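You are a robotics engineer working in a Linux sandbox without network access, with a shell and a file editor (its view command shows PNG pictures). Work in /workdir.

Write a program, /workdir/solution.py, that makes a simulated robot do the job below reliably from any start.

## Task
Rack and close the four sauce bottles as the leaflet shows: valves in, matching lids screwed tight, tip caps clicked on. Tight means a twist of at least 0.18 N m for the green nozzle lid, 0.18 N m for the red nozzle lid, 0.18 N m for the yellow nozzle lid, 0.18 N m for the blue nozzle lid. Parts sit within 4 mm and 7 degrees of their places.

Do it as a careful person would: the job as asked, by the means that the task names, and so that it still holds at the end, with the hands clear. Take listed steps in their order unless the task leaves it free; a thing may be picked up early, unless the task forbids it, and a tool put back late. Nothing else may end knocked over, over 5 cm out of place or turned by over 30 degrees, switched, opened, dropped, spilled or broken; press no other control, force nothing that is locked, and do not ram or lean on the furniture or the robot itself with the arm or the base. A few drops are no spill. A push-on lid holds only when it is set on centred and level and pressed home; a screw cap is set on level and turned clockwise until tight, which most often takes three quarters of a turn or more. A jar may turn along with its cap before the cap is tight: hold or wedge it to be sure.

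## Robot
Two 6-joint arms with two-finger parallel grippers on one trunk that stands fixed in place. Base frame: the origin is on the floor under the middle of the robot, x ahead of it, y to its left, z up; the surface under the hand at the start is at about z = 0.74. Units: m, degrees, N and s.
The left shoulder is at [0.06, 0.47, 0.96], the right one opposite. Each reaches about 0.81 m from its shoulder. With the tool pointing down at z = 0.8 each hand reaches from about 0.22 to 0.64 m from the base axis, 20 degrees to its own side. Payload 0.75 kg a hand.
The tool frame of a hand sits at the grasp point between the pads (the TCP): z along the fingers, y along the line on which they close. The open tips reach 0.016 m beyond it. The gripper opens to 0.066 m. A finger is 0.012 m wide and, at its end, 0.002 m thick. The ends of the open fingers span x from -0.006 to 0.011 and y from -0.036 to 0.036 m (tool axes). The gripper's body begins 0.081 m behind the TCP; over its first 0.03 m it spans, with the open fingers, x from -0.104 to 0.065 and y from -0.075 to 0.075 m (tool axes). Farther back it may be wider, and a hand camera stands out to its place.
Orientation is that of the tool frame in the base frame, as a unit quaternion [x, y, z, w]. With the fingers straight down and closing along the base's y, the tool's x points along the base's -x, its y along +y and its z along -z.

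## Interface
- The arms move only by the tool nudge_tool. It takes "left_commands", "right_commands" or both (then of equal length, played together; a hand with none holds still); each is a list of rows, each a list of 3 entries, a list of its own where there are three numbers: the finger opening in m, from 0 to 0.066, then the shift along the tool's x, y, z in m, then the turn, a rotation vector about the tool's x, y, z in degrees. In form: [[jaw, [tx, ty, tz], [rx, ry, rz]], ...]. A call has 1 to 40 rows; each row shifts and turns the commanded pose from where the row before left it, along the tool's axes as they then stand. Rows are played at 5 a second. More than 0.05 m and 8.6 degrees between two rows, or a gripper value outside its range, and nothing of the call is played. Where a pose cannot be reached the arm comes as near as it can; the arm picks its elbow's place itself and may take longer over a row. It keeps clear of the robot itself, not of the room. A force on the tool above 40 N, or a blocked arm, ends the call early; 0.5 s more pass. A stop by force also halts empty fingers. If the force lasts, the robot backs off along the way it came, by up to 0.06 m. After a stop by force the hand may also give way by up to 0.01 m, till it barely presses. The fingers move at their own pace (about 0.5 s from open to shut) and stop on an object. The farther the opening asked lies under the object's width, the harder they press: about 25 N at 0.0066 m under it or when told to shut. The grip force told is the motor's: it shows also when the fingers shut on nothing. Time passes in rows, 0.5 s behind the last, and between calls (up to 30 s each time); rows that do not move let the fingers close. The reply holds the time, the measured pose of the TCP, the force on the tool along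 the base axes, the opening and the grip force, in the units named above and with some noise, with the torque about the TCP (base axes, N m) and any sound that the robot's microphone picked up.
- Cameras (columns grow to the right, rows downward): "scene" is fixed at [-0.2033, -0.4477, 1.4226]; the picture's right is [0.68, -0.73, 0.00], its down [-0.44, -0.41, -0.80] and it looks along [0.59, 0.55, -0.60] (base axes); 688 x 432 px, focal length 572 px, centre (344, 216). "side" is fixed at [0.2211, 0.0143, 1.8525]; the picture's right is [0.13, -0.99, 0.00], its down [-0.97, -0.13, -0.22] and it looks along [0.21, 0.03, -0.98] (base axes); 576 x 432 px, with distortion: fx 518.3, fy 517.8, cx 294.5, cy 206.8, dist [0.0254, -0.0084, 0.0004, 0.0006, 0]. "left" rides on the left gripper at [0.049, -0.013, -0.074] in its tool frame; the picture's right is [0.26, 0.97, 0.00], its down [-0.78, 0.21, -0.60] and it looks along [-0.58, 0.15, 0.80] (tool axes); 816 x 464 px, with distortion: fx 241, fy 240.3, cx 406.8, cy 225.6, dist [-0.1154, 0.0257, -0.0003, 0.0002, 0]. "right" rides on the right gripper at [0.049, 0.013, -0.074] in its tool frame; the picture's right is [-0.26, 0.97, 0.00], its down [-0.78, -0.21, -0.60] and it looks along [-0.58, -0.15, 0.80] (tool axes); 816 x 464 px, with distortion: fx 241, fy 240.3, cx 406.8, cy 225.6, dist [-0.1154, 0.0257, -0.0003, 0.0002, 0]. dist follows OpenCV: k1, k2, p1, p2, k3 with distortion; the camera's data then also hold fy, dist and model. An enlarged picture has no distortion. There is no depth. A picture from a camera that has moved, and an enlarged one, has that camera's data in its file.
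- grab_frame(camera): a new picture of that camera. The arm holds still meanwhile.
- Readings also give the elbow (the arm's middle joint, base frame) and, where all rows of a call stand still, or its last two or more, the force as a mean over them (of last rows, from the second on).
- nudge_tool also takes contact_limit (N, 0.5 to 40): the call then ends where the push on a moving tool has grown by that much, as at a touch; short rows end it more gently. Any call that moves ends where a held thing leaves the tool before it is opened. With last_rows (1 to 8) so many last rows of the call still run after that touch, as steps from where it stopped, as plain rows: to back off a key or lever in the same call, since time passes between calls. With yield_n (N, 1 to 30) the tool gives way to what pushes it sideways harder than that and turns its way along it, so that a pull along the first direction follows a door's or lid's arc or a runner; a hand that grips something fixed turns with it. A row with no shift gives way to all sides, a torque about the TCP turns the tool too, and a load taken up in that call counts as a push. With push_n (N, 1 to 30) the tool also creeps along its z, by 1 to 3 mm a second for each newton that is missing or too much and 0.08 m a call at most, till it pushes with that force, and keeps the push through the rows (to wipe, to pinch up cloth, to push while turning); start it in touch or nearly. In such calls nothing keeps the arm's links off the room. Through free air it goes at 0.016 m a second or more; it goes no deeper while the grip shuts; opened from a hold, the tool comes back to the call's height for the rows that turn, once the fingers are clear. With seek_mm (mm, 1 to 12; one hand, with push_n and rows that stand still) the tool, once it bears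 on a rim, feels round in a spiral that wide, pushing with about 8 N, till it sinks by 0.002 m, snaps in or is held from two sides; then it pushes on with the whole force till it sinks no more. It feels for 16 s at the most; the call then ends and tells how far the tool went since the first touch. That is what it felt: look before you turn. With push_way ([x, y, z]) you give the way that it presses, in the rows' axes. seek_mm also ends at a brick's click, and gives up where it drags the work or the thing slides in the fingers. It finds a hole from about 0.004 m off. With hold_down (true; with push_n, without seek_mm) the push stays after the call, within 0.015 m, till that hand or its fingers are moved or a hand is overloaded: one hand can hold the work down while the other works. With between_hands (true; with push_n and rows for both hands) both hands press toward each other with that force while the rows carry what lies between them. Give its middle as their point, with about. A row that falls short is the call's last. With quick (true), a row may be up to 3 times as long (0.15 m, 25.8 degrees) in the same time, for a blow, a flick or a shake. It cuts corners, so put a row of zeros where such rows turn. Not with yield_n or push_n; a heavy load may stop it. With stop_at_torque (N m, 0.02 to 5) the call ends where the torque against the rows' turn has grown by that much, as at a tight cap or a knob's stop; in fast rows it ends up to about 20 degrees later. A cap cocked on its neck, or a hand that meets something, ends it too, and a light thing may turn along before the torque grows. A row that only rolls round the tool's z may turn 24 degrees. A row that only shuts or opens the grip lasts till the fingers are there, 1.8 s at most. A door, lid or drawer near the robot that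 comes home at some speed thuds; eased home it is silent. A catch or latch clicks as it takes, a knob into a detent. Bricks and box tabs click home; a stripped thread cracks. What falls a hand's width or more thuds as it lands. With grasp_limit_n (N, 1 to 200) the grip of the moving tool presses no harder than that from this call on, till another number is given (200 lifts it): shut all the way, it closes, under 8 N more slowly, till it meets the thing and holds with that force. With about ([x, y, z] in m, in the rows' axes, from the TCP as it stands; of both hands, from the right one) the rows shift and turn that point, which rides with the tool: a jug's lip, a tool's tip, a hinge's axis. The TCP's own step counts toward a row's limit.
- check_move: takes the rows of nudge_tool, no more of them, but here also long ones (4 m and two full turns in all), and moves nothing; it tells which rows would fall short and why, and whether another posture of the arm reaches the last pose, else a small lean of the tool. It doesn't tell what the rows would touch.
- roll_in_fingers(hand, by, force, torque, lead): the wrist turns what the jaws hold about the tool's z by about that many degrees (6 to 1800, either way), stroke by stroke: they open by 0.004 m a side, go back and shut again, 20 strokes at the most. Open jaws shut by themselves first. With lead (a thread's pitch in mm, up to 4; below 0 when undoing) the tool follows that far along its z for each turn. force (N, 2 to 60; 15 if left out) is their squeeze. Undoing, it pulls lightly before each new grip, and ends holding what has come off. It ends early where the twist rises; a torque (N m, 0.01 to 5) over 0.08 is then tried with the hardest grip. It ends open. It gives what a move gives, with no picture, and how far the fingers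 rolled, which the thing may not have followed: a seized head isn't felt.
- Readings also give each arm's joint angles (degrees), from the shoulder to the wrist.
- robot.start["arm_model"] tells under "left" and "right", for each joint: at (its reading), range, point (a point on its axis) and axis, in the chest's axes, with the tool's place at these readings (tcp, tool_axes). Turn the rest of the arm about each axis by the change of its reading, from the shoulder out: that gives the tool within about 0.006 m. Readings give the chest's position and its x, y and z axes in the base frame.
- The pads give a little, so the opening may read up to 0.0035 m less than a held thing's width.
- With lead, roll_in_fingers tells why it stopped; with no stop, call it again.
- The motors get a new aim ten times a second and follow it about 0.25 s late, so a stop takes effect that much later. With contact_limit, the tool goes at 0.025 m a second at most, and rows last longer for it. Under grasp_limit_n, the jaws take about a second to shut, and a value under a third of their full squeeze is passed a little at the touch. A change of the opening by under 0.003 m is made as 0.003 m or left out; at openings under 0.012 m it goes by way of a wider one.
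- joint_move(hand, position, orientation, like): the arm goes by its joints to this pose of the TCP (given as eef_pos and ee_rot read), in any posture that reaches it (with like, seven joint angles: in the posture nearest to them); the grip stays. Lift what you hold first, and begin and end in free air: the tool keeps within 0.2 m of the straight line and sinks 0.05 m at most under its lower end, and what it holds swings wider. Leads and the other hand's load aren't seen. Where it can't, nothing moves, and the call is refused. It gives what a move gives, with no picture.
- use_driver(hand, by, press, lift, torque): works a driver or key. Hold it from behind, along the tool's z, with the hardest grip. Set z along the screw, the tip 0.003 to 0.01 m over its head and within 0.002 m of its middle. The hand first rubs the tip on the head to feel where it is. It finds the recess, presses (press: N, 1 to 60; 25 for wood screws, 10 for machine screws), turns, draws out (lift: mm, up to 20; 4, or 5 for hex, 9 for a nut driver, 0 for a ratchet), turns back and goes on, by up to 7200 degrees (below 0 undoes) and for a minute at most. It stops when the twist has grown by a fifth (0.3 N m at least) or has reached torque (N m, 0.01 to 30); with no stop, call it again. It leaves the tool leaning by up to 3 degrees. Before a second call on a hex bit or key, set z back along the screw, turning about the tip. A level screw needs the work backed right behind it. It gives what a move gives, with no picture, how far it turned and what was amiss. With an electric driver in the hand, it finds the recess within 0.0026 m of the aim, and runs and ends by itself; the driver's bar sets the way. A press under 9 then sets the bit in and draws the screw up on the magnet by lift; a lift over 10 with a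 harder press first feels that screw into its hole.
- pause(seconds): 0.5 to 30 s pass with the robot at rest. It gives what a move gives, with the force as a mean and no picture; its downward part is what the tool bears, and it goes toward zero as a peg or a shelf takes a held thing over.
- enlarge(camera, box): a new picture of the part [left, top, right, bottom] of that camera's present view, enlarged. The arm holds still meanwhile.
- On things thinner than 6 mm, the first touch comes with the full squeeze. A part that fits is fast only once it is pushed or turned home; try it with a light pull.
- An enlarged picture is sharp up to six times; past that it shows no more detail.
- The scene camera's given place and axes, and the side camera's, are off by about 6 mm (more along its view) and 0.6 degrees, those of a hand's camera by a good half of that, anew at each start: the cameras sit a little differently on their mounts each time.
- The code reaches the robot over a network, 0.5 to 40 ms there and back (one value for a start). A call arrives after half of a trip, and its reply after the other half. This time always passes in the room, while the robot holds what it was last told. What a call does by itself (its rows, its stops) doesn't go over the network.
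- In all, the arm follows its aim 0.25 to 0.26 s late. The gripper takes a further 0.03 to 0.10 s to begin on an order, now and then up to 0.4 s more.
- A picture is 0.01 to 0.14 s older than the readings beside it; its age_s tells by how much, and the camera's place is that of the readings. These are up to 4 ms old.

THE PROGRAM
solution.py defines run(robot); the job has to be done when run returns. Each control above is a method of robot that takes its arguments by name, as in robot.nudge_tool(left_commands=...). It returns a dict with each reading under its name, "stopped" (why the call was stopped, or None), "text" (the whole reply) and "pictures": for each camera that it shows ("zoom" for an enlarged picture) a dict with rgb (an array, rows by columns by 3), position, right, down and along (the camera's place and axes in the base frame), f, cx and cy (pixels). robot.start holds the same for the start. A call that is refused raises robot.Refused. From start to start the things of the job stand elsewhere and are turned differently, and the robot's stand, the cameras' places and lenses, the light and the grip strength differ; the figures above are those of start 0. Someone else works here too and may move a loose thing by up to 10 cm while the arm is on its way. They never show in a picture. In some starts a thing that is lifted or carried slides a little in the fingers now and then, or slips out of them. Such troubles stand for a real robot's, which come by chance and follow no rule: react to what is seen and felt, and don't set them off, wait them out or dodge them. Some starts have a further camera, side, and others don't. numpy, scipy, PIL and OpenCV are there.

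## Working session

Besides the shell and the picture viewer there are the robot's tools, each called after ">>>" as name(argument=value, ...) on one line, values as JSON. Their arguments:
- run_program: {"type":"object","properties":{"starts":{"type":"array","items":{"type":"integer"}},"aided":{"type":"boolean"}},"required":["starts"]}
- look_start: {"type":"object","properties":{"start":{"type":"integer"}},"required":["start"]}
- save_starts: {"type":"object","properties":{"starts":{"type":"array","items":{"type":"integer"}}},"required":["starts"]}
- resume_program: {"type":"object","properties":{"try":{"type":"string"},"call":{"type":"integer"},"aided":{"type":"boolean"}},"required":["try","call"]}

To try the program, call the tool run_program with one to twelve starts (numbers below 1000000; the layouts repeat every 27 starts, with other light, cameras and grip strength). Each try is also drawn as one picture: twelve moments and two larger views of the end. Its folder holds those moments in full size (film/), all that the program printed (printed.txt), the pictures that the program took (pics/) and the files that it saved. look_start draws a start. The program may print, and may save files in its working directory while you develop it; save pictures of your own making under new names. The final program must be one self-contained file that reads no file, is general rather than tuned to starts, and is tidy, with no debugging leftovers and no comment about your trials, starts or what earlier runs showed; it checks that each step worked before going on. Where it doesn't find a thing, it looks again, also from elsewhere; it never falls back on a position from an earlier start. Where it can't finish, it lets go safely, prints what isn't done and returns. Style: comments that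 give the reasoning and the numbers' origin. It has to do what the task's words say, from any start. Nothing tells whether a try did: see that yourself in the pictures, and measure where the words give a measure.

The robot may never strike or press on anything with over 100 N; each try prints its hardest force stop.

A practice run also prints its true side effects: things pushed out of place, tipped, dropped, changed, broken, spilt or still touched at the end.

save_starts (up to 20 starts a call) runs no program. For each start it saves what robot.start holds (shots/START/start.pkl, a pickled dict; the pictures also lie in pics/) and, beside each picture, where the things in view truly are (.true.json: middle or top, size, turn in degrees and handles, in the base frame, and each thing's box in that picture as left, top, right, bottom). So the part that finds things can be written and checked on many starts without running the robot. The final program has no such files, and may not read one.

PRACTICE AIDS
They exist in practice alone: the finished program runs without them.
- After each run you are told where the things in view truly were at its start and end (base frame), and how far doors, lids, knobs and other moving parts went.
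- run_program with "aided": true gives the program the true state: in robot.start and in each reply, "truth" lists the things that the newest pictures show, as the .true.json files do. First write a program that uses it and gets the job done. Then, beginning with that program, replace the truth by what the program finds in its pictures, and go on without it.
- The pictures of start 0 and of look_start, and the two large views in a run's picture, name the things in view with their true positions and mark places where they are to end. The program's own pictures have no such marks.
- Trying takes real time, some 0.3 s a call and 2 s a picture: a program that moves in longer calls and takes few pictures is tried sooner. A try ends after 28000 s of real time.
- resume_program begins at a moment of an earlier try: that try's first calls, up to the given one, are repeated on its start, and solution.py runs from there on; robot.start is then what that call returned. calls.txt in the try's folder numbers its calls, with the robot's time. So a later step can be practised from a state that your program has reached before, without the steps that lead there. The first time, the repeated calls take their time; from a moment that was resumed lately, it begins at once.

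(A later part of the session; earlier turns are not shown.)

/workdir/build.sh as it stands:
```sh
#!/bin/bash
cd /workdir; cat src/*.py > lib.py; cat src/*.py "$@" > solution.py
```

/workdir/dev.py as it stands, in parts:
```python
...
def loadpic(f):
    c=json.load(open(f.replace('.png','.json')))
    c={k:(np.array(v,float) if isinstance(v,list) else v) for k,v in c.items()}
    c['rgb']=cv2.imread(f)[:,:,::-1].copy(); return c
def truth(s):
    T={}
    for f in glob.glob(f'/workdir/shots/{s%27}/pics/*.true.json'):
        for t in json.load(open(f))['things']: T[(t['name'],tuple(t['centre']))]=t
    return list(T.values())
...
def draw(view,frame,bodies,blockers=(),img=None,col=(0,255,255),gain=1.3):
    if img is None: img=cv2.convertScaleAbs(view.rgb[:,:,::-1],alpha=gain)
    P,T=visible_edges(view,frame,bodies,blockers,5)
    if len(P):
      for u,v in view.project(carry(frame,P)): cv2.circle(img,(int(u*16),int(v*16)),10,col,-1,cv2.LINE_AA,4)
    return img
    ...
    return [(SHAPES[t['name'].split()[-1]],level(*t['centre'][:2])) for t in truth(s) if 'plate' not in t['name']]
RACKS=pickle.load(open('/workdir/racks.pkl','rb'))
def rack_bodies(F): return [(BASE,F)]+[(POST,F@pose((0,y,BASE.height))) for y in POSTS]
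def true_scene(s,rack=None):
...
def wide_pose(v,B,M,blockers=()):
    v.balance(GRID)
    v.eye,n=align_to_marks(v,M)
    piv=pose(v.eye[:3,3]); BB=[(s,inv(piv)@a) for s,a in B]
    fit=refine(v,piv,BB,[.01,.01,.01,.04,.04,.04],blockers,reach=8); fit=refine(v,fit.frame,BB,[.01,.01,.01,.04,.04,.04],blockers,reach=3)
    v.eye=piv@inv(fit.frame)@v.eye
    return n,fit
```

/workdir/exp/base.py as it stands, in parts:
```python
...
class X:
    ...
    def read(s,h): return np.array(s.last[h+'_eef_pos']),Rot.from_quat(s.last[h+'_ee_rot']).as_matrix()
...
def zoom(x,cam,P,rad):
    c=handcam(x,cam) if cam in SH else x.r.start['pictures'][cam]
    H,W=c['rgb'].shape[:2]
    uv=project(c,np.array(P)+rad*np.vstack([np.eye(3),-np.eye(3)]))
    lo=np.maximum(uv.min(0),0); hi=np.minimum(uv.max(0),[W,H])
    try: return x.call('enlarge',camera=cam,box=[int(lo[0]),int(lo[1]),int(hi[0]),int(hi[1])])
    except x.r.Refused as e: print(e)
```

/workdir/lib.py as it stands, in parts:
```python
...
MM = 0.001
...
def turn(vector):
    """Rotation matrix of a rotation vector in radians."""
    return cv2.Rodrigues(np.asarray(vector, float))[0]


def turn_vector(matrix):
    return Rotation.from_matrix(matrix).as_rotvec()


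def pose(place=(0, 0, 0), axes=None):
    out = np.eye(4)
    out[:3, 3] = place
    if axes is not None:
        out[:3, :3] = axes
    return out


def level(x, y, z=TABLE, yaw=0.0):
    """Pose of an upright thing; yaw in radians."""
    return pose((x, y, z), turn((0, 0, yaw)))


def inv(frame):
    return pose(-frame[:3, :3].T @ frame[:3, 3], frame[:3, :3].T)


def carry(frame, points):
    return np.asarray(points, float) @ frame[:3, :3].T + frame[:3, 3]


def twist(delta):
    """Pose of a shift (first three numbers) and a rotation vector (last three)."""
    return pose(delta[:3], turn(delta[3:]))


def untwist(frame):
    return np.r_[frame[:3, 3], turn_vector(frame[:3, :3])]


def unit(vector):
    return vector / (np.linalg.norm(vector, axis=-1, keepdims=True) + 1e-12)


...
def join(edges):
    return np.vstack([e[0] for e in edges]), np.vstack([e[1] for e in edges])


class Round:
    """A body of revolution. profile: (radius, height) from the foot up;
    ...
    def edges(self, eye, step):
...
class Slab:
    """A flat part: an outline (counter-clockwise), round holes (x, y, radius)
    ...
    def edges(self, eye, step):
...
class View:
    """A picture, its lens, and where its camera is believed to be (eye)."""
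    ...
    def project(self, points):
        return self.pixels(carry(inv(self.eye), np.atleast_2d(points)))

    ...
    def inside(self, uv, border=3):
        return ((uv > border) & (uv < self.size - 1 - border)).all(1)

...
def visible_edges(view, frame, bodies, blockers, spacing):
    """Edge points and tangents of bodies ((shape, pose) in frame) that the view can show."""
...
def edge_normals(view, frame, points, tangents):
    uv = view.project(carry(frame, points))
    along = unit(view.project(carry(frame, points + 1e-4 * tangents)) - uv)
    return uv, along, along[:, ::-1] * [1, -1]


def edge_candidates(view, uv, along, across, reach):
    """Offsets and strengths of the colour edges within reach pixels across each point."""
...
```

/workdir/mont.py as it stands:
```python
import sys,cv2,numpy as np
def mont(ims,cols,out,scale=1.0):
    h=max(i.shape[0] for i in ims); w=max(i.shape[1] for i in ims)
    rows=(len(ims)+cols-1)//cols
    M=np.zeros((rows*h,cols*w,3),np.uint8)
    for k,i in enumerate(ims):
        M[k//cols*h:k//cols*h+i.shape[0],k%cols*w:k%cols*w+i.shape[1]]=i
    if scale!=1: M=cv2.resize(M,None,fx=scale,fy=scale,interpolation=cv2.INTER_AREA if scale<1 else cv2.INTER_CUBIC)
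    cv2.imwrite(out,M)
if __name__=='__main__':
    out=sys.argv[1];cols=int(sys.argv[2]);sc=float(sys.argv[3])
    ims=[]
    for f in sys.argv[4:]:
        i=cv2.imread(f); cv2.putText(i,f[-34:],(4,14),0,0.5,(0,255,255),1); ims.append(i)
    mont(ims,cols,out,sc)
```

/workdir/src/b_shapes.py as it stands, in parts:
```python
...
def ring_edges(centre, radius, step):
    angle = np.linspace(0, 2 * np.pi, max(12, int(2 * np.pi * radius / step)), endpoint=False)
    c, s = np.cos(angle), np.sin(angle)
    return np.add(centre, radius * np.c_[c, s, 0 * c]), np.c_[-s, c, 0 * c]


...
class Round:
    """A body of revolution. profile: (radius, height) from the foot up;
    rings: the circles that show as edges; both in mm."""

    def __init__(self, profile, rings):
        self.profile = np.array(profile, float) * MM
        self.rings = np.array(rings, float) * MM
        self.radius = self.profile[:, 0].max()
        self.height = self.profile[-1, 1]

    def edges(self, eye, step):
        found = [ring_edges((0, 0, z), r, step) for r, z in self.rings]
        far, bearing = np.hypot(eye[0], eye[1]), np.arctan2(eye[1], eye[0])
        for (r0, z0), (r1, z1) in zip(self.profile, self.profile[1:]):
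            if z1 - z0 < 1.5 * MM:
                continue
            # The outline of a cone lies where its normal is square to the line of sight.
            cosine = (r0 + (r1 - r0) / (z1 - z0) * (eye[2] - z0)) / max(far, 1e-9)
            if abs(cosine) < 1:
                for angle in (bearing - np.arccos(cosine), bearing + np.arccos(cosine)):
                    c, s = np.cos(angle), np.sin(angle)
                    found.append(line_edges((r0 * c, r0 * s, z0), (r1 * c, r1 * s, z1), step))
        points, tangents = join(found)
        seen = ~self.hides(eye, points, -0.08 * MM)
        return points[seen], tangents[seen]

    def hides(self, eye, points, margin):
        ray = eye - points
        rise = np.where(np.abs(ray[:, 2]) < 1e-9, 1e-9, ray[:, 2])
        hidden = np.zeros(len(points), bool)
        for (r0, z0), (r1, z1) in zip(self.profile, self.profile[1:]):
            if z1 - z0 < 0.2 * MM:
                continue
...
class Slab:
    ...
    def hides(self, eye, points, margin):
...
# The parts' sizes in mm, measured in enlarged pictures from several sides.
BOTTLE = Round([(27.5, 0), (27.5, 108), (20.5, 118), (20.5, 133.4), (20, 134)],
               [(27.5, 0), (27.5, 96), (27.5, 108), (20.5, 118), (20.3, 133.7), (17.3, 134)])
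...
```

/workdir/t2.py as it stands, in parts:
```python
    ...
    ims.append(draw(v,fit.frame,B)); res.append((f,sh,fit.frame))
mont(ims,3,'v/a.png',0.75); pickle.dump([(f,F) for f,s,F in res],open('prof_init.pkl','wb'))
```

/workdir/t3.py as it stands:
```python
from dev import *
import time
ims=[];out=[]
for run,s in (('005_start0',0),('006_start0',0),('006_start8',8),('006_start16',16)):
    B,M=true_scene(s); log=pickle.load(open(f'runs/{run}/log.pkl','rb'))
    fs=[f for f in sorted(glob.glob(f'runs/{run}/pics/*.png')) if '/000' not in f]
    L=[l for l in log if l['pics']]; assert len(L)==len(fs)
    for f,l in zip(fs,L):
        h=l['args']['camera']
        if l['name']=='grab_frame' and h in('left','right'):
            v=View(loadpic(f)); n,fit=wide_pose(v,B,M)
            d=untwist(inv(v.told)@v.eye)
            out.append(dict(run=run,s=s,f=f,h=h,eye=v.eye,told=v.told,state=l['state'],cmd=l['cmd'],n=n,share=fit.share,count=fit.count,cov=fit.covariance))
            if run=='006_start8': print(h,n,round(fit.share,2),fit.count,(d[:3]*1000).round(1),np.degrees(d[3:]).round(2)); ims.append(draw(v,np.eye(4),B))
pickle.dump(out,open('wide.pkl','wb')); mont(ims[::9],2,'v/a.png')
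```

View /workdir/v/a.png

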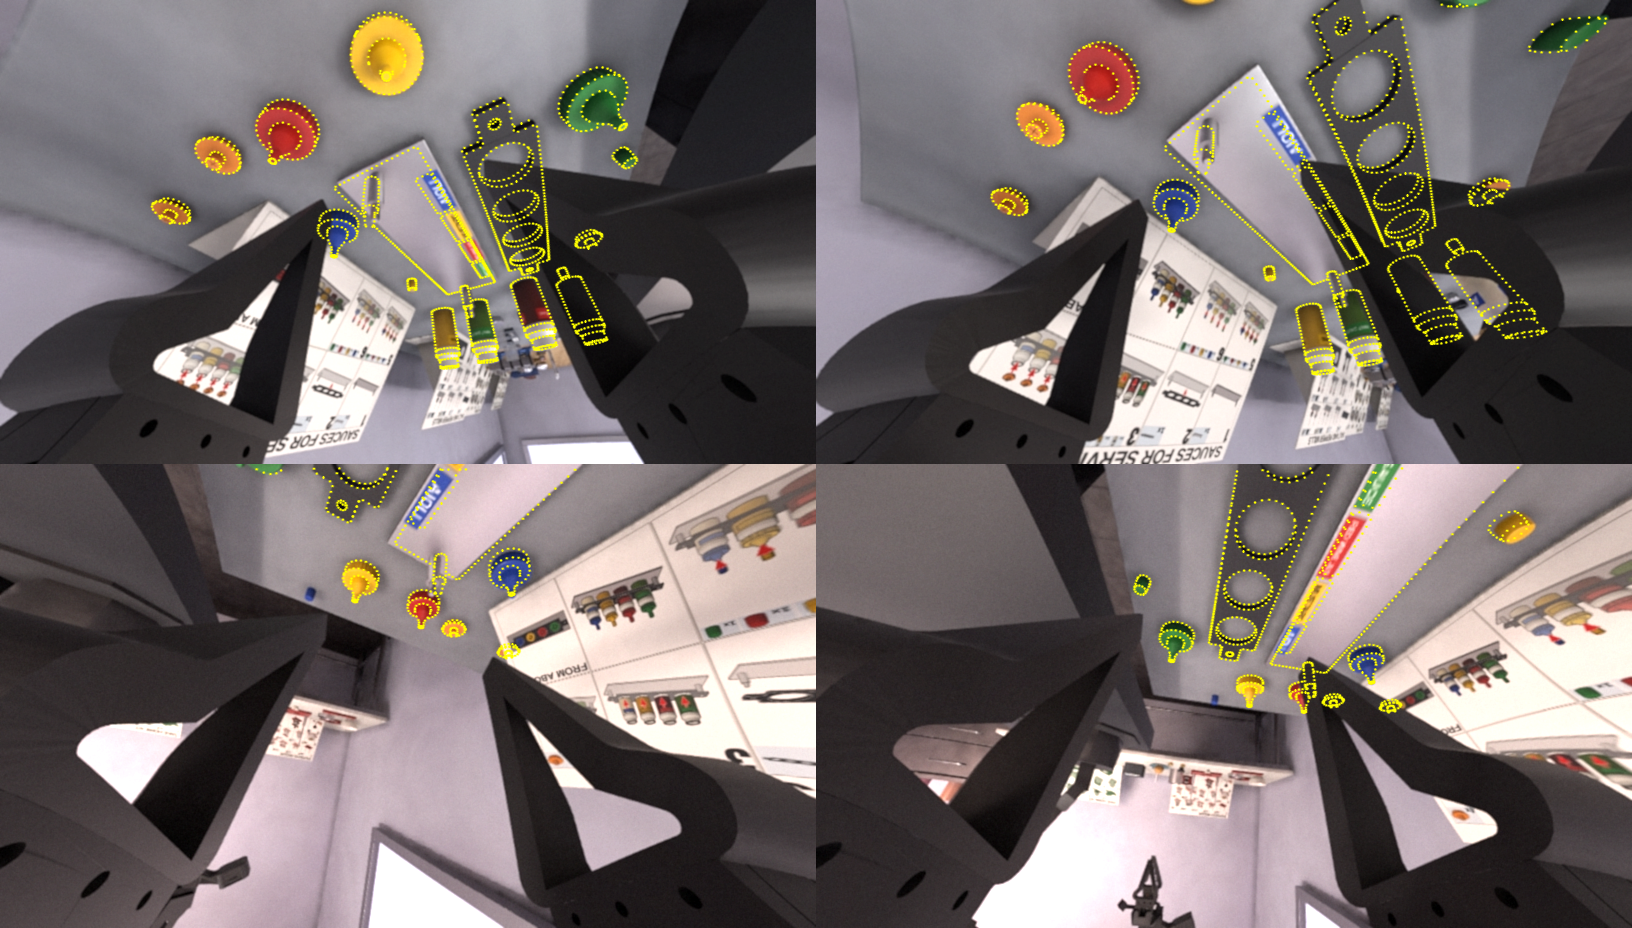

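```bash
cd /workdir; cat > ba.py <<'E'
from dev import *
from scipy.spatial import cKDTree
import lib
def shapes(p):
    S={}
    S['bottle']=Round([(p['br'],0),(p['br'],p['bz1']),(p['bn'],p['bz2']),(p['bn'],p['bz3']),(p['bt'],p['bh'])],[(p['br'],0),(p['br'],p['bzs']),(p['br'],p['bz1']),(p['bn'],p['bz2']),(p['bn'],p['bz3']),(p['bi'],p['bz4'])])
    S['valve']=Round([(p['vp0'],0),(p['vp'],p['vz1']),(p['vr'],p['vz1']),(p['vr'],p['vz2']),(p['vs'],p['vz2']),(p['vs'],p['vz3']),(p['vt'],p['vh'])],[(p['vp0'],0),(p['vr'],p['vz1']),(p['vr'],p['vz2']),(p['vs'],p['vz2']),(p['vs'],p['vz3'])])
    S['lid']=Round([(p['lr'],0),(p['lr'],p['lz0']),(p['lr1'],p['lz0']),(p['lr2'],p['lz1']),(p['lc'],p['lz1']),(p['lc2'],p['lz2']),(p['ln'],p['lz3']),(p['ln'],p['lz4']),(p['lt'],p['lh'])],[(p['lr'],0),(p['lr1'],p['lz0']),(p['lc'],p['lz1']),(p['lt'],p['lh']),(p['ln'],p['lz3'])])
    S['cap']=Round([(p['cr'],0),(p['cr'],p['cz1']),(p['cr2'],p['cz2']),(p['ct'],p['ch'])],[(p['cr'],0),((p['cr2']+p['ct'])/2+0.15,(p['cz2']+p['ch'])/2+0.15)])
    S['post']=Round([(p['pr'],0),(p['pr'],p['pz1']),(p['pp'],p['pz1']),(p['pp'],p['pz2']),(p['pt'],p['ph'])],[(p['pr'],0),(p['pr'],p['pz1'])])
    sl=np.array([1.5,.5,-.5,-1.5])*p['pitch']
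    S['base']=Slab([(p['x0'],-p['y1']),(p['x1'],-p['y1']),(p['x1'],p['y1']),(p['x0'],p['y1'])],p['zb'],prints=[(p['lx0'],p['lx1'],y-p['lw'],y+p['lw']) for y in sl],walls=False)
    a,b,c,d=p['pw'],p['tw'],p['pl'],p['tl']
    S['plate']=Slab([(-a,-c),(-b,-c),(-b,-d),(b,-d),(b,-c),(a,-c),(a,c),(b,c),(b,d),(-b,d),(-b,c),(-a,c)],p['pth'],holes=[(0,y,p['hr']) for y in sl]+[(0,y*p['py'],p['thr']) for y in(1,-1)])
    return S
P0=dict(br=27.5,bz1=108,bn=20.5,bz2=118,bz3=133.4,bt=20,bh=134,bzs=95,bi=17.3,bz4=133.5,vp0=16.5,vp=16.5,vz1=8,vr=20.5,vz2=10,vs=6.5,vz3=20.5,vt=5.5,vh=22,
 lr=25.3,lz0=16,lr1=25,lr2=24,lz1=17,lc=13,lc2=12,lz2=26,ln=3.75,lz3=42,lz4=51,lt=2.5,lh=53,cr=8,cz1=9,cr2=7.1,cz2=18,ct=6.2,ch=19,
 pr=7.5,pz1=42,pp=4.4,pz2=58,pt=2.7,ph=62,pitch=72,x0=-61,x1=41,y1=177,zb=8,lx0=-59,lx1=-41,lw=33,pw=36,tw=15,pl=144,tl=178,pth=10,hr=28.6,py=162,thr=5.4)
SIG={k:1.5 for k in P0}; SIG.update(pitch=0.01,pth=0.01,bh=.3,vh=.3,lh=.3,ch=.3,br=.15,vr=.15,cr=.15,pz1=4,ph=4,pz2=4,x0=5,lx0=5,lx1=5,x1=5)
try: st=pickle.load(open('ba.pkl','rb'))
except: st=dict(p=dict(P0),objs={},cams={})
p,objs,cams=st['p'],st['objs'],st['cams']
W=pickle.load(open('wide.pkl','rb'))
views=[]
for s in(0,8,16):
    if (s,'rack') not in objs:
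        x,y,a=RACKS[s]; objs[s,'rack']=['rack',level(x,y,yaw=np.radians(a)),level(x,y,yaw=np.radians(a)),(.01,.01,.03)]
        for i,t in enumerate(truth(s)):
            k=t['name'].split()[-1]; F=level(*t['centre'][:2],yaw=np.radians(t['yaw']+90) if k=='plate' else 0); objs[s,i]=[k,F,F,(.0003,.0003,.005)]
def bodies(s,S,p):
    B=[];own=[]
    for k,(kind,F,_,_) in objs.items():
        if k[0]!=s: continue
        if kind=='rack':
            B+=[(S['base'],F)]+[(S['post'],F@pose((0,y*p['py']*MM,p['zb']*MM))) for y in(1,-1)]; own+=[k]*3
        else: B.append((S[kind],F)); own.append(k)
    return B,own
for w in W[::3]+[w for w in W if w['run']=='005_start0']:
    if w['share']>0.4 and w['f'] not in [v[3] for v in views]: views.append((View(loadpic(w['f'])),w['s'],w['f'],w['f'])); cams.setdefault(w['f'],w['eye'])
for w in W:
    if w['run']=='005_start0':
        n=int(w['f'].split('/')[-1][:3]); f=f'runs/005_start0/pics/{n+1:03d}_zoom.png'
        if glob.glob(f) and w['f'] in cams and n>22: v=View(loadpic(f)); views.append((v,0,f,f)); cams.setdefault(f,w['eye']@inv(w['told'])@v.told)
PI=dict(pickle.load(open('prof_init.pkl','rb')))
for n,xy in (('021',(0.348,-0.292)),('022',(0.409,-0.238))):
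    f=f'runs/006_start0/pics/{n}_zoom.png'; v=View(loadpic(f)); cams.setdefault('low',level(*xy)@inv(PI[f[5:-4]])@v.told) if n=='022' else 0
for n in('021','022','024'): f=f'runs/006_start0/pics/{n}_zoom.png'; views.append((View(loadpic(f)),0,'low'+n,f)); cams.setdefault('low'+n,cams['low'])
fixed=[(f'runs/005_start0/pics/{n:03d}_zoom.png',0,'scene0' if n<10 else 'side0') for n in range(6,14)]+[(f'runs/003_start0/pics/{n:03d}_zoom.png',0,'scene0') for n in(6,7,9,10)]+[(sorted(glob.glob(f'runs/006_start{s}/pics/*zoom.png'))[0],s,f'side{s}') for s in(8,16)]
for f,s,k in fixed:
    v=View(loadpic(f)); views.append((v,s,k,f))
    if k not in cams:
        u=View(loadpic(glob.glob(f'runs/006_start{s}/pics/00[345]_{k.rstrip("0123456789")}.png')[0])); B,M=true_scene(s); print(k,wide_pose(u,B,M)[1].share); cams[k]=u.eye
import sys
names=list(P0); ok=list(objs); ck=sorted({v[2] for v in views})
N=len(names)+3*len(ok)+6*len(ck)
for it,sig in enumerate(eval(sys.argv[1])):
    S=shapes(p); H=np.zeros((N,N)); g=np.zeros(N); tot=[]
    Sp={n:shapes({**p,n:p[n]+0.05}) for n in names} 
    for v,s,k,f in views:
        v.eye=cams[k]; B,own=bodies(s,S,p); Bp={n:bodies(s,Sp[n],{**p,n:p[n]+0.05})[0] for n in names}; sh=[]
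        zoomed='zoom' in f; sg=sig*(2.5 if zoomed and sig>0.9 else 1)
        for i,(shp,at) in enumerate(B):
            if not v.inside(v.project(at[:3,3]),-500 if zoomed or not isinstance(shp,Round) else -20)[0] and isinstance(shp,Round): continue
            near=[b for j,b in enumerate(B) if j!=i and isinstance(b[0],Round) and b[0].height>0.04 and np.linalg.norm(b[1][:3,3]-at[:3,3])<0.25]
            P,T=visible_edges(v,np.eye(4),[B[i]],near,4)
            if len(P)<8: continue
            uv,al,ac=edge_normals(v,np.eye(4),P,T); wh,stg=edge_candidates(v,uv,al,ac,int(2.5*sg+2))
            pull=stg*np.exp(-.5*(wh/sg)**2); t=pull.sum(1)+1e-9; w=t/(t+.1)/sg**2*(0.3 if zoomed else 0.03); r=(pull*wh).sum(1)/t; sh.append(t>0.15)
            def sl(Q): return ((v.project(Q)-uv)*ac).sum(1)
            cols=[];J=[]
            for a in range(6): cols.append(len(names)+3*len(ok)+6*ck.index(k)+a); D=v.eye@inv(v.eye@twist(1e-5*np.eye(6)[a])); J.append(sl(carry(D,P))/1e-5)
            F=objs[own[i]][1]
            for b,a in enumerate((0,1,5)): cols.append(len(names)+3*ok.index(own[i])+b); J.append(sl(carry(F@twist(1e-5*np.eye(6)[a])@inv(F),P))/1e-5*(b<2 or objs[own[i]][0] in('rack','plate')))
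            if zoomed and it>=int(sys.argv[2]):
                def dense(b): return carry(b[1],b[0].edges(carry(inv(b[1]),v.eye[:3,3]),0.00015)[0])
                D0=dense(B[i]); Q0=D0[cKDTree(D0).query(P)[1]]
                for n in names:
                    b=Bp[n][i]
                    if np.array_equal(b[1],at) and all(np.array_equal(getattr(b[0],a),getattr(shp,a)) for a in vars(shp)): continue
                    D1=dense(b); d,j=cKDTree(D1).query(P); jj=(sl(D1[j])-sl(Q0))/0.05*(d<0.0002)
                    cols.append(names.index(n)); J.append(jj)
            J=np.array(J).T; H[np.ix_(cols,cols)]+=J.T@(w[:,None]*J); g[cols]+=J.T@(w*r)
        tot.append(np.concatenate(sh).mean())
    for i,n in enumerate(names): H[i,i]+=SIG[n]**-2; g[i]-=(p[n]-P0[n])/SIG[n]**2
    for i,k in enumerate(ok):
        d=untwist(inv(objs[k][2])@objs[k][1])[[0,1,5]]
        for b in range(3): j=len(names)+3*i+b; H[j,j]+=objs[k][3][b]**-2; g[j]-=d[b]/objs[k][3][b]**2
    for j in range(len(names)+3*len(ok),N): H[j,j]+=1/0.005**2 if (j-len(names)-3*len(ok))%6<3 else 1/0.02**2
    d=np.linalg.solve(H,g); sd=np.sqrt(np.diag(np.linalg.inv(H)))
    for i,n in enumerate(names): p[n]+=np.clip(d[i],-1,1)
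    for i,k in enumerate(ok): e=d[len(names)+3*i:][:3]; objs[k][1]=objs[k][1]@twist([e[0],e[1],0,0,0,e[2]])
    for i,k in enumerate(ck): cams[k]=cams[k]@twist(d[len(names)+3*len(ok)+6*i:][:6])
    print(it,sig,np.mean(tot).round(3),flush=True)
print(' '.join(f'{n}={p[n]:.2f}({sd[i]:.2f})' for i,n in enumerate(names)))
for s in(0,8,16): print(s,untwist(objs[s,'rack'][1]))
pickle.dump(st,open('ba.pkl','wb'))
S=shapes(p); ims=[]
for v,s,k,f in views:
    if f.endswith(tuple(sys.argv[3].split(','))): v.eye=cams[k]; ims.append(draw(v,np.eye(4),bodies(s,S,p)[0]))
mont(ims,2,'v/a.png')
E
rm -f ba.pkl; time python3 ba.py "[3,3,2.5,2,2,1.5,1.5,1.2,1,1]" 3 024_zoom.png,061_zoom.png,022_zoom.png,070_zoom.png
```

```text
scene0 0.6077777777777778
side0 0.7111111111111111
side8 0.42333333333333334
side16 0.6422222222222222
0 3 0.821
1 3 0.832
2 2.5 0.817
3 2 0.784
4 2 0.788
5 1.5 0.722
6 1.5 0.725
7 1.2 0.706
8 1 0.646
9 1 0.65
br=27.33(0.08) bz1=106.16(0.26) bn=20.92(0.08) bz2=117.39(0.27) bz3=133.29(0.26) bt=20.00(1.50) bh=134.00(0.30) bzs=91.97(0.28) bi=17.30(1.50) bz4=133.50(1.50) vp0=15.91(0.14) vp=17.57(1.10) vz1=8.95(0.16) vr=20.52(0.08) vz2=10.83(0.14) vs=6.91(0.04) vz3=20.72(0.20) vt=5.50(1.50) vh=22.00(0.30) lr=25.18(0.06) lz0=16.76(0.08) lr1=25.27(0.04) lr2=24.00(1.50) lz1=17.83(0.11) lc=13.43(0.06) lc2=11.19(0.29) lz2=26.96(0.69) ln=3.98(0.06) lz3=41.94(0.15) lz4=50.84(0.48) lt=2.65(0.10) lh=53.01(0.13) cr=7.90(0.05) cz1=9.66(0.94) cr2=7.26(0.10) cz2=17.15(0.32) ct=6.60(0.14) ch=18.96(0.26) pr=7.78(0.05) pz1=42.28(0.17) pp=4.41(0.11) pz2=55.65(1.27) pt=1.59(1.22) ph=57.91(1.74) pitch=72.00(0.01) x0=-61.28(0.11) x1=40.68(0.16) y1=177.26(0.09) zb=10.10(0.11) lx0=-60.69(0.12) lx1=-40.85(0.12) lw=32.83(0.08) pw=35.82(0.05) tw=14.84(0.07) pl=143.98(0.14) tl=177.95(0.13) pth=9.99(0.01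) hr=28.38(0.04) py=162.10(0.09) thr=5.18(0.11)
0 [ 0.5626  0.0348  0.74    0.      0.     -0.0006]
8 [ 0.4629 -0.0148  0.74    0.      0.      0.0009]
16 [ 0.6128 -0.0147  0.74    0.      0.      0.0013]
real	0m56.857s
user	0m57.465s
sys	0m0.608s
```

View /workdir/v/a.png

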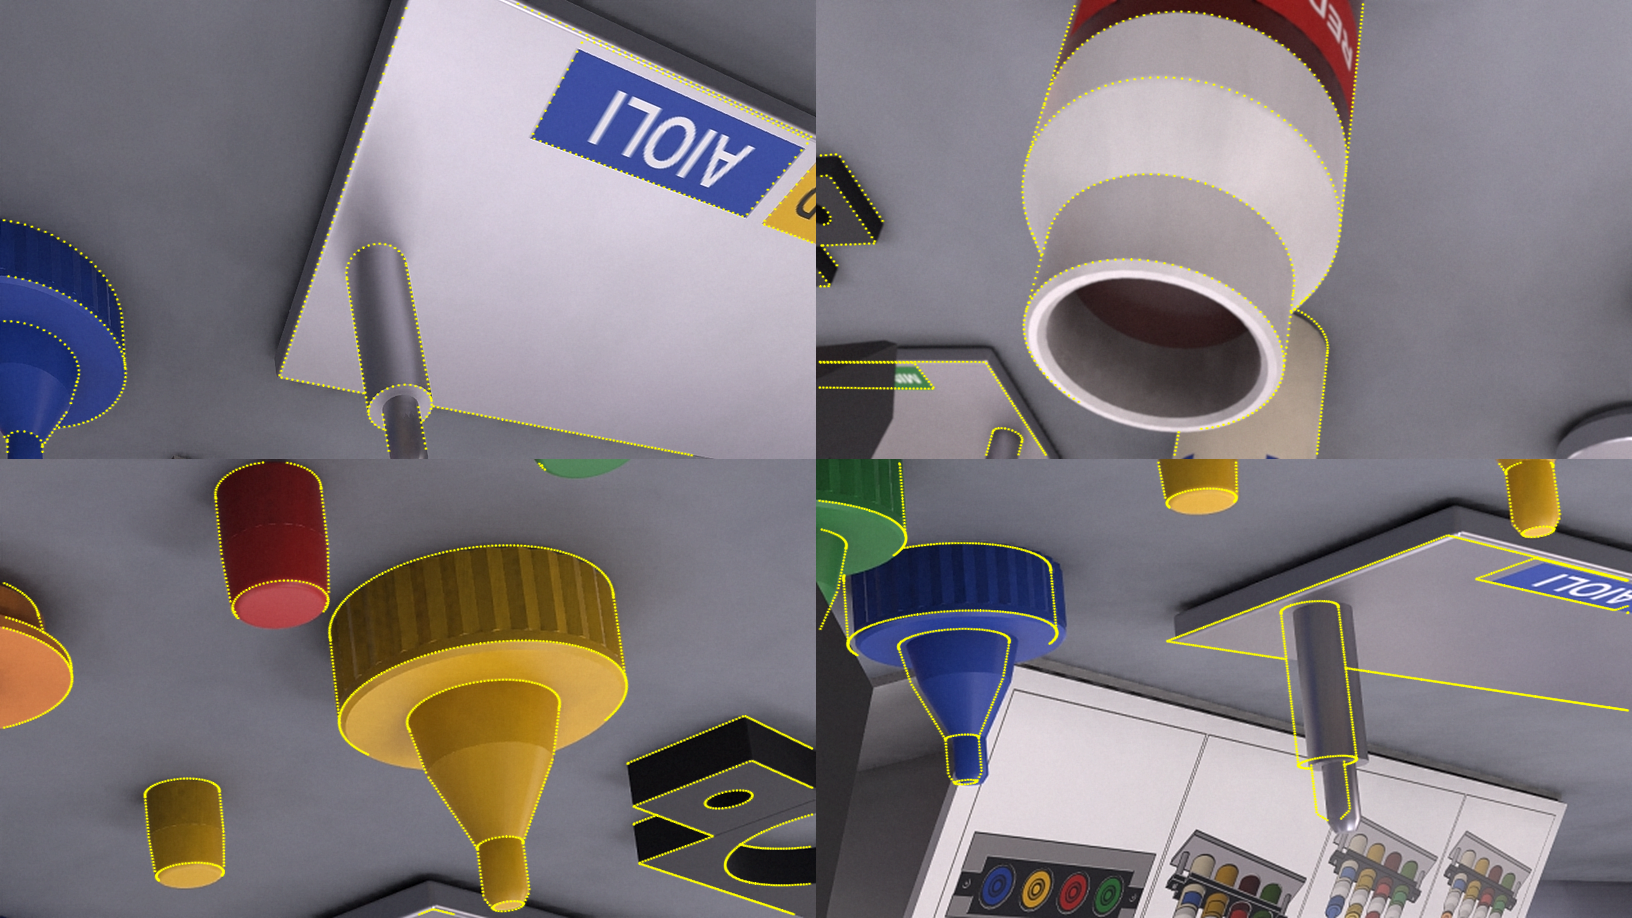

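```bash
cd /workdir; python3 - <<'E'
import re,pickle
s=open('ba.py').read()
s=s.replace("(p['bi'],p['bz4'])])","(p['bi'],p['bh']),(p['bt'],p['bh'])])")
s=s.replace("(p['lr2'],p['lz1']),(p['lc']","(p['lr2'],p['lz1']),(p['lc']").replace("[(p['lr'],0),(p['lr1'],p['lz0']),","[(p['lr'],0),(p['lr1'],p['lz0']),(p['lr2'],p['lz1']),")
s=s.replace("(p['vs'],p['vz3'])])","(p['vs'],p['vz3']),(p['vt'],p['vh'])])")
s=s.replace("[(p['cr'],0),((p['cr2']+p['ct'])/2+0.15,(p['cz2']+p['ch'])/2+0.15)]","[(p['cr'],0),(p['cr2'],p['cz2']),(p['ct'],p['ch'])]")
open('ba.py','w').write(s)
st=pickle.load(open('ba.pkl','rb')); c=st['cams']; c['low024']=c['low022'].copy(); c['low021']=c['low022'].copy()
st['p'].update(lx0=-59.8,bi=18.5,bt=20.2,lr2=24.3,vt=6,ph=61,pz2=57,pt=2.3,cz2=18.2,cr2=7.15,ct=6.3)
pickle.dump(st,open('ba.pkl','wb'))
E
python3 ba.py "[2,1.5,1,1,1,0.8,0.8,0.8]" 3 024_zoom.png,031_zoom.png,041_zoom.png,070_zoom.png
```

```text
0 2 0.785
1 1.5 0.708
2 1 0.591
3 1 0.602
4 1 0.619
5 0.8 0.489
6 0.8 0.517
7 0.8 0.511
br=27.51(0.04) bz1=106.14(0.11) bn=21.06(0.03) bz2=117.40(0.11) bz3=133.41(0.10) bt=20.03(0.04) bh=134.08(0.10) bzs=91.87(0.12) bi=17.30(0.04) bz4=133.50(1.50) vp0=16.05(0.06) vp=16.50(1.50) vz1=8.80(0.07) vr=20.64(0.04) vz2=10.82(0.06) vs=6.99(0.02) vz3=20.79(0.08) vt=6.00(0.02) vh=21.87(0.08) lr=25.30(0.02) lz0=16.77(0.03) lr1=25.30(0.02) lr2=24.61(0.03) lz1=17.78(0.03) lc=13.45(0.02) lc2=11.09(0.11) lz2=27.42(0.27) ln=3.96(0.02) lz3=41.89(0.06) lz4=50.96(0.16) lt=2.63(0.04) lh=52.91(0.05) cr=7.92(0.02) cz1=10.16(0.33) cr2=7.15(0.02) cz2=18.14(0.04) ct=7.02(0.03) ch=18.36(0.04) pr=7.91(0.02) pz1=42.63(0.06) pp=4.44(0.03) pz2=57.20(0.40) pt=2.52(1.16) ph=61.02(2.45) pitch=72.01(0.01) x0=-61.79(0.05) x1=41.32(0.08) y1=177.55(0.04) zb=8.98(0.04) lx0=-59.29(0.05) lx1=-40.73(0.05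) lw=33.05(0.03) pw=35.79(0.02) tw=14.81(0.03) pl=143.95(0.05) tl=177.93(0.05) pth=9.93(0.01) hr=28.44(0.02) py=162.17(0.04) thr=5.17(0.04)
0 [ 0.563   0.0352  0.74    0.      0.     -0.0003]
8 [ 0.463  -0.0148  0.74    0.      0.      0.0009]
16 [ 0.6133 -0.0148  0.74    0.      0.      0.0004]
```

View /workdir/v/a.png

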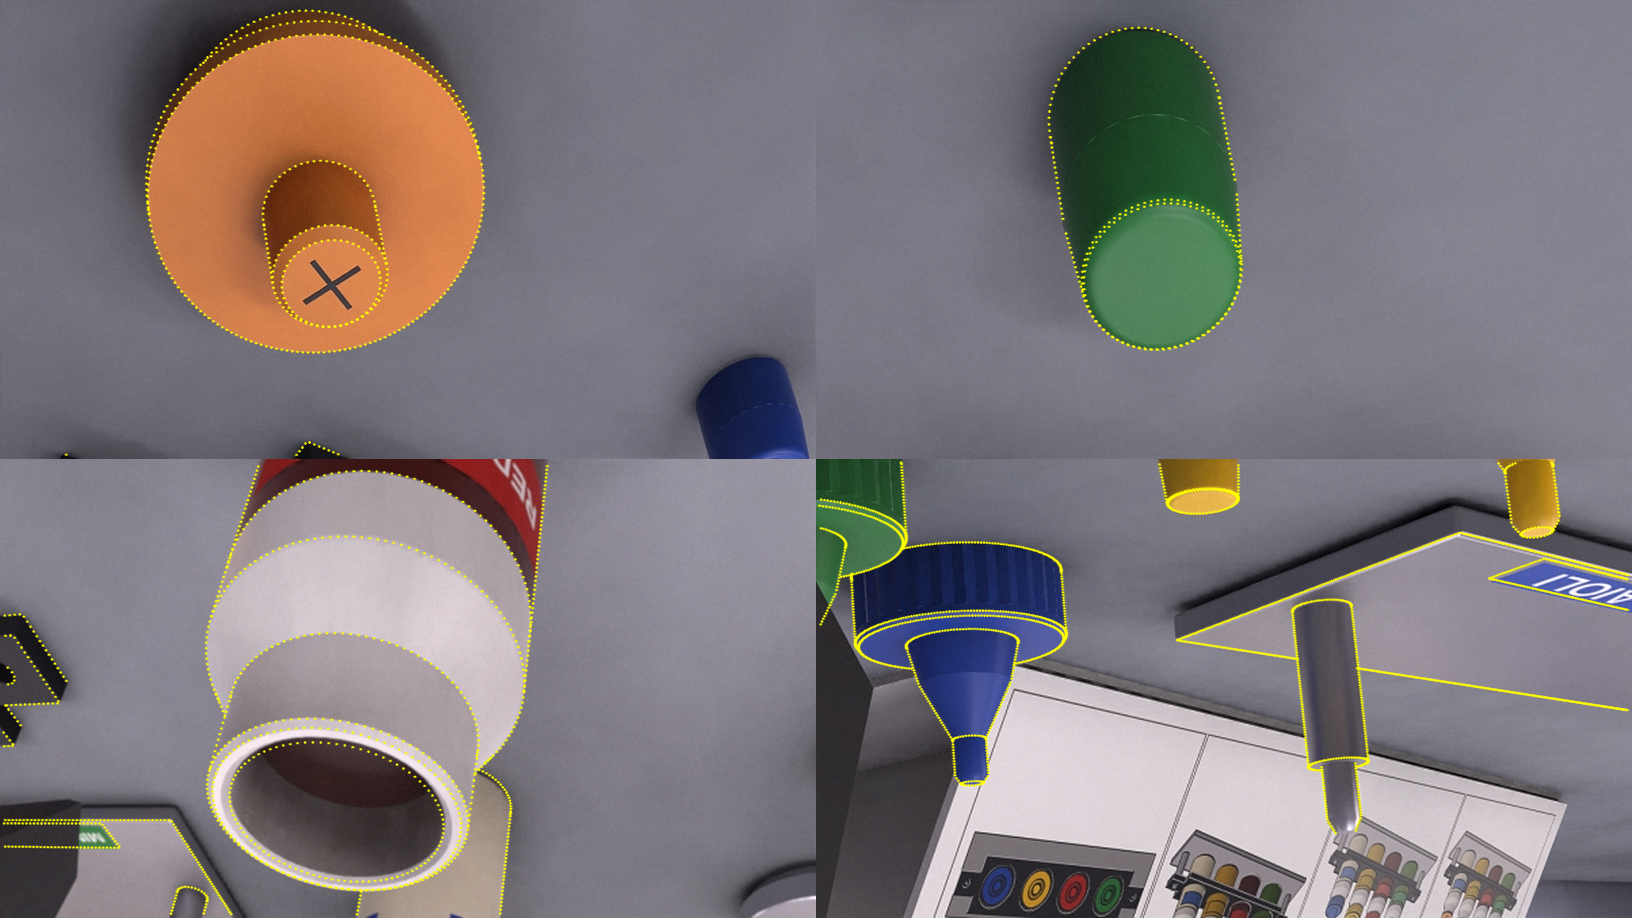

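```bash
cd /workdir; python3 - <<'E'
import re,pickle,numpy as np
s=open('src/b_shapes.py').read()
a=s.index("BOTTLE = Round(")
s=s[:a]+'''BOTTLE = Round([(27.5, 0), (27.5, 106.1), (21, 117.4), (21, 133.3), (20.1, 134)],
               [(27.5, 0), (27.5, 91.9), (27.5, 106.1), (21, 117.4), (21, 133.3), (18.5, 134)], bore=(17, 132.5))
VALVE = Round([(16, 0), (16.5, 8.9), (20.6, 8.9), (20.6, 10.9), (7, 10.9), (7, 20.9), (6, 21.9)],
              [(16, 0), (20.6, 8.9), (20.6, 10.9), (7, 10.9), (7, 20.9), (6, 21.9)])
LID = Round([(25.3, 0), (25.3, 16.8), (24.6, 17.8), (13.45, 17.8), (11.1, 27.4), (4, 41.9), (4, 51), (2.6, 52.9)],
            [(25.3, 0), (25.3, 16.8), (24.6, 17.8), (13.45, 17.8), (4, 41.9), (2.6, 52.9)])
CAP = Round([(7.95, 0), (7.95, 10.1), (7.1, 18.3), (6.3, 19)], [(7.95, 0), (7.1, 18.3)])
POST = Round([(7.9, 0), (7.9, 42.5), (4.45, 42.5), (4.45, 57.2), (2.5, 61)], [(7.9, 0), (7.9, 42.5)])

# The rack's frame: on the table midway between the posts, y along them, x away from the robot.
SLOTS = np.array([108, 36, -36, -108]) * MM
POSTS = np.array([162, -162]) * MM
BASE = Slab([(-61.6, -177.5), (41.3, -177.5), (41.3, 177.5), (-61.6, 177.5)], 9,
            prints=[(-59.3, -40.7, y - 33, y + 33) for y in SLOTS / MM], walls=False)
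PLATE = Slab([(-35.9, -144), (-14.9, -144), (-14.9, -178), (14.9, -178), (14.9, -144), (35.9, -144),
              (35.9, 144), (14.9, 144), (14.9, 178), (-14.9, 178), (-14.9, 144), (-35.9, 144)], 10,
             holes=[(0, y, 28.45) for y in SLOTS / MM] + [(0, y, 5.2) for y in POSTS / MM])
'''
s=s.replace('''rings: the circles that show as edges; both in mm."""

    def __init__(self, profile, rings):''','''rings: the circles that show as edges; bore: one inside its mouth; all in mm."""

    def __init__(self, profile, rings, bore=None):
        self.bore = None if bore is None else np.array(bore) * MM''')
s=s.replace('''        seen = ~self.hides(eye, points, -0.08 * MM)
        return points[seen], tangents[seen]
''','''        seen = ~self.hides(eye, points, -0.08 * MM)
        found = [(points[seen], tangents[seen])]
        if self.bore is not None and eye[2] > self.height:
            points, tangents = ring_edges((0, 0, self.bore[1]), self.bore[0], step)
            mouth = points + (eye - points) * (self.height - self.bore[1]) / (eye[2] - self.bore[1])
            seen = np.hypot(mouth[:, 0], mouth[:, 1]) < self.bore[0] + 1 * MM
            found.append((points[seen], tangents[seen]))
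        return join(found)
''')
open('src/b_shapes.py','w').write(s)
R=pickle.load(open('racks.pkl','rb'))
R[0]=(0.563,0.0352,0);R[8]=(0.463,-0.0148,0);R[16]=(0.6133,-0.0148,0); pickle.dump(R,open('racks.pkl','wb'))
E
cat > src/d_arm.py <<'E'


# ----------------------------------------------------------------- arm models

HANDS = ("left", "right")


class Chain:
    """One arm's kinematics, from the joint axes that the robot tells at the start."""

    def __init__(self, model, chest):
        real = [k for k, axis in enumerate(model["axis"]) if any(axis)]
        self.real = real
        self.home = np.radians(model["at"])[real]
        self.limits = np.radians(model["range"])[real]
        self.axes = unit(np.array(model["axis"], float)[real])
        self.points = np.array(model["point"])[real] + chest
        self.tool = pose(np.add(model["tcp"], chest), Rotation.from_matrix(np.array(model["tool_axes"]).T).as_matrix())
        self.shoulder = self.points[1]

    def links(self, joints):
        """The tool's pose and each joint's point and axis at these joint angles."""
        moved, points, axes = np.eye(4), [], []
        for point, axis, angle in zip(self.points, self.axes, joints - self.home):
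            points.append(carry(moved, point))
            axes.append(moved[:3, :3] @ axis)
            axes_turn = turn(axis * angle)
            moved = moved @ pose(point - axes_turn @ point, axes_turn)
        return moved @ self.tool, np.array(points), np.array(axes)

    def jacobian(self, joints):
        tool, points, axes = self.links(joints)
        return tool, np.hstack([np.cross(axes, tool[:3, 3] - points), axes]).T

    def solve(self, goal, joints):
        """Joint angles near the given ones that reach the goal, and the distance left."""
        joints = np.array(joints, float)
        for _ in range(40):
            tool, slopes = self.jacobian(joints)
            miss = np.r_[goal[:3, 3] - tool[:3, 3], turn_vector(goal[:3, :3] @ tool[:3, :3].T)]
            if np.abs(miss).max() < 1e-5:
                break
            step = np.linalg.solve(slopes.T @ slopes + 1e-5 * np.eye(6), slopes.T @ miss)
            joints = np.clip(joints + step * min(1, 0.4 / np.abs(step).max()), *self.limits.T)
        return joints, np.abs(miss).max()
E
./build.sh; sed -i 's/if run==.006_start8.: print.*/ims.append(v.rgb) if len(ims)<1 else 0/' t3.py; python3 t3.py
cat > t4.py <<'E'
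from dev import *
from scipy.optimize import least_squares
W=pickle.load(open('wide.pkl','rb'))
for s in(0,8,16):
  st=pickle.load(open(f'shots/{s}/start.pkl','rb'))
  for h in HANDS:
    ch=Chain(st['arm_model'][h],np.array([0,0,0.96]))
    D=[w for w in W if w['s']==s and w['h']==h and w['share']>0.35]
    tools=[pose(w['state'][h+'_eef_pos'],Rotation.from_quat(w['state'][h+'_ee_rot']).as_matrix()) for w in D]
    Q=[np.radians(w['state'][h+'_joint angles'])[ch.real] for w in D]
    mounts=np.array([untwist(inv(inv(tools[0])@D[0]['told'])@inv(t)@w['told']) for t,w in zip(tools,D)])
    fk=np.array([untwist(inv(t)@ch.links(q)[0]) for t,q in zip(tools,Q)])
    M=inv(tools[0])@D[0]['told']
    def grav(q):
        t,P,A=ch.links(q); ms=[((P[1]+P[2])/2,0.8,2),((P[2]+P[4])/2,0.8,3),(P[4]+0.45*(t[:3,3]-P[4]),0.9,6)]
        return np.array([sum(np.cross(c-P[j],[0,0,-9.81*m])@A[j] for c,m,n in ms if j<n) for j in range(6)])
    G=[grav(q) for q in Q]
    def res(x,mode):
        o=[]
        for w,q,g,t in zip(D,Q,G,tools):
            dq=x[:6]+x[12:18]*g*(mode>0)
            e=twist(x[18:24]*(mode>1))@ch.links(q+dq)[0]@inv(ch.links(q)[0])@w['told']@twist(x[6:12])
            o.append(untwist(inv(e)@w['eye'])*[1000,1000,1000,286,286,286])
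        return np.r_[np.ravel(o),x[:6]*5,x[6:9]*100,x[9:12]*50,x[12:18]*5,x[18:]*30]
    print(s,h,len(D),'fk err',abs(fk).max(0).round(4),'mount var',abs(mounts).max(0).round(4))
    for mode in(0,1,2):
        r=least_squares(res,np.zeros(24),args=(mode,),loss='soft_l1'); e=r.fun[:6*len(D)].reshape(-1,6)/[1,1,1,5,5,5]
        print('  ',mode,'rms',(1.48*np.median(abs(e),0)).round(2),'dq',np.degrees(r.x[:6]).round(2),'mount',(r.x[6:9]*1000).round(1),np.degrees(r.x[9:12]).round(2),'C',np.degrees(r.x[12:18]).round(2) if mode else '',(r.x[18:]*[1000,1000,1000,57,57,57]).round(1) if mode>1 else '')
E
python3 t4.py
```

```text
0 left 20 fk err [0.0005 0.0005 0.0005 0.0022 0.0014 0.0022] mount var [0.0006 0.0008 0.0007 0.0025 0.0023 0.0029]
   0 rms [1.51 1.   1.44 0.13 0.09 0.15] dq [-0.98  0.74 -0.74  1.12  2.43 -1.37] mount [2.4 0.9 0.9] [-0.25 -0.09 -0.17] C  
   1 rms [1.3  0.83 1.08 0.13 0.09 0.18] dq [-0.97  1.13 -2.71  1.1   2.62 -1.33] mount [2.5 1.  0.8] [-0.24 -0.1  -0.18] C [ 0.   -0.05  0.51 -0.08 -0.92  0.01] 
   2 rms [0.62 0.7  0.54 0.14 0.08 0.08] dq [-0.59  0.61  0.17  1.27  2.55 -0.76] mount [ 1.4 -0.1 -0.6] [-0.29  0.17  0.08] C [-0.    0.03 -0.11 -0.15 -0.5  -0.02] [12.6 -0.8  0.6 -0.3 -0.4 -0.3]
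0 right 27 fk err [0.0005 0.0006 0.0006 0.0026 0.0025 0.0022] mount var [0.0005 0.0009 0.0007 0.0052 0.0048 0.0042]
   0 rms [1.9  3.59 1.76 0.22 0.17 0.31] dq [ 0.06 -1.63  2.06  1.67 -3.91 -2.34] mount [ 4.  -0.9 -7.9] [-0.06 -0.12 -0.22] C  
   1 rms [2.1  5.17 2.17 0.51 0.2  0.33] dq [-0.1   0.35  0.23  1.67 -3.9  -2.48] mount [ 5.4  1.9 -8.4] [-0.4  -0.06 -0.19] C [-0.   -0.28  0.6   0.75 -0.99 -0.01] 
   2 rms [0.79 1.79 1.27 0.45 0.18 0.23] dq [-0.48  2.91 -0.82  1.55 -3.95 -2.96] mount [ 4.5  3.2 -6.1] [-0.21  0.01 -0.1 ] C [ 0.   -0.27  0.33  0.68 -1.45  0.01] [-5.9  5.1  7.8  0.5 -0.4 -0.2]
8 left 18 fk err [0.0004 0.0007 0.0006 0.0021 0.0022 0.0024] mount var [0.0007 0.0005 0.0011 0.0022 0.0021 0.0013]
   0 rms [0.6  0.51 0.59 0.14 0.09 0.13] dq [-0.74 -0.35  0.26  1.26  0.15 -4.62] mount [-1.1  0.4  6.6] [ 0.04 -0.21 -0.11] C  
   1 rms [0.61 0.63 0.69 0.12 0.09 0.12] dq [-0.74 -0.22 -0.46  1.27  0.16 -4.62] mount [-1.1  0.6  6.6] [ 0.02 -0.21 -0.11] C [ 0.   -0.02  0.19  0.04 -0.1   0.07] 
   2 rms [0.94 0.42 0.33 0.07 0.06 0.08] dq [-0.09 -0.98 -0.03  0.84  0.07 -4.28] mount [-1.1 -0.3  6.8] [-0.06  0.01  0.08] C [ 0.   -0.    0.05  0.06  0.39  0.06] [-11.3   4.2   0.4   0.2   0.9   0.3]
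8 right 18 fk err [0.0007 0.0007 0.0007 0.0027 0.0024 0.0028] mount var [0.0012 0.0006 0.0006 0.0016 0.0031 0.0014]
   0 rms [1.3  1.6  1.03 0.14 0.08 0.16] dq [ 0.84  0.77 -0.6  -3.3   0.84 -0.55] mount [1.2 0.5 4.2] [ 0.34  0.01 -0.03] C  
   1 rms [1.21 1.15 0.87 0.21 0.08 0.11] dq [ 0.82  0.86  0.05 -3.29  0.77 -0.58] mount [ 1.1 -0.2  3.8] [ 0.5  -0.01 -0.05] C [ 0.   -0.01 -0.21 -0.65  0.35  0.05] 
   2 rms [0.36 0.67 0.48 0.14 0.06 0.12] dq [ 0.92 -0.4   0.64 -3.34  0.57 -0.44] mount [ 0.5 -3.9  4.8] [ 0.01 -0.02 -0.05] C [ 0.    0.02 -0.    0.34  0.47  0.06] [ 0.7  1.5  3.6 -0.2  0.2  0.1]
16 left 18 fk err [0.0008 0.0005 0.0006 0.0021 0.002  0.0019] mount var [0.0004 0.0011 0.0007 0.0029 0.0023 0.0013]
   0 rms [0.64 0.84 1.45 0.11 0.08 0.05] dq [-1.59 -0.55  0.32  4.4   0.17  2.1 ] mount [ 3.2 -3.3 10.4] [ 0.26 -0.05 -0.11] C  
   1 rms [0.81 0.72 1.43 0.1  0.1  0.09] dq [-1.6  -0.74  1.73  4.37 -0.17  2.1 ] mount [ 3.  -3.  10.5] [ 0.2  -0.11 -0.15] C [-0.    0.02 -0.34  0.23  1.61  0.07] 
   2 rms [0.48 0.31 0.28 0.1  0.08 0.07] dq [-1.29  0.42  1.03  4.2  -0.13  2.39] mount [ 2.3 -2.4 11.1] [ 0.17  0.07 -0.01] C [ 0.    0.   -0.34  0.34  1.41 -0.  ] [ 1.3 -2.7  4.7 -0.4 -0.1 -0. ]
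16 right 18 fk err [0.0005 0.0007 0.0005 0.0019 0.0026 0.0025] mount var [0.0006 0.001  0.0005 0.003  0.0019 0.0016]
   0 rms [0.53 0.91 0.45 0.13 0.08 0.06] dq [ 0.72  0.51 -0.84 -2.1   0.88  1.78] mount [ -3.8   0.8 -11.2] [0.02 0.18 0.22] C  
   1 rms [0.56 0.85 0.5  0.13 0.09 0.06] dq [ 0.72  0.62 -0.21 -2.1   0.77  1.79] mount [ -3.7   0.9 -11.3] [0.02 0.19 0.22] C [-0.   -0.01 -0.17  0.02  0.39 -0.06] 
   2 rms [0.39 0.74 0.28 0.11 0.07 0.06] dq [ 0.71  0.84 -0.22 -2.25  0.47  1.7 ] mount [ -4.   -0.8 -10.1] [-0.33  0.29  0.31] C [ 0.   -0.03 -0.12  0.79  0.95 -0.03] [-4.9  0.5  5.5 -0.1  0.3 -0.1]
```

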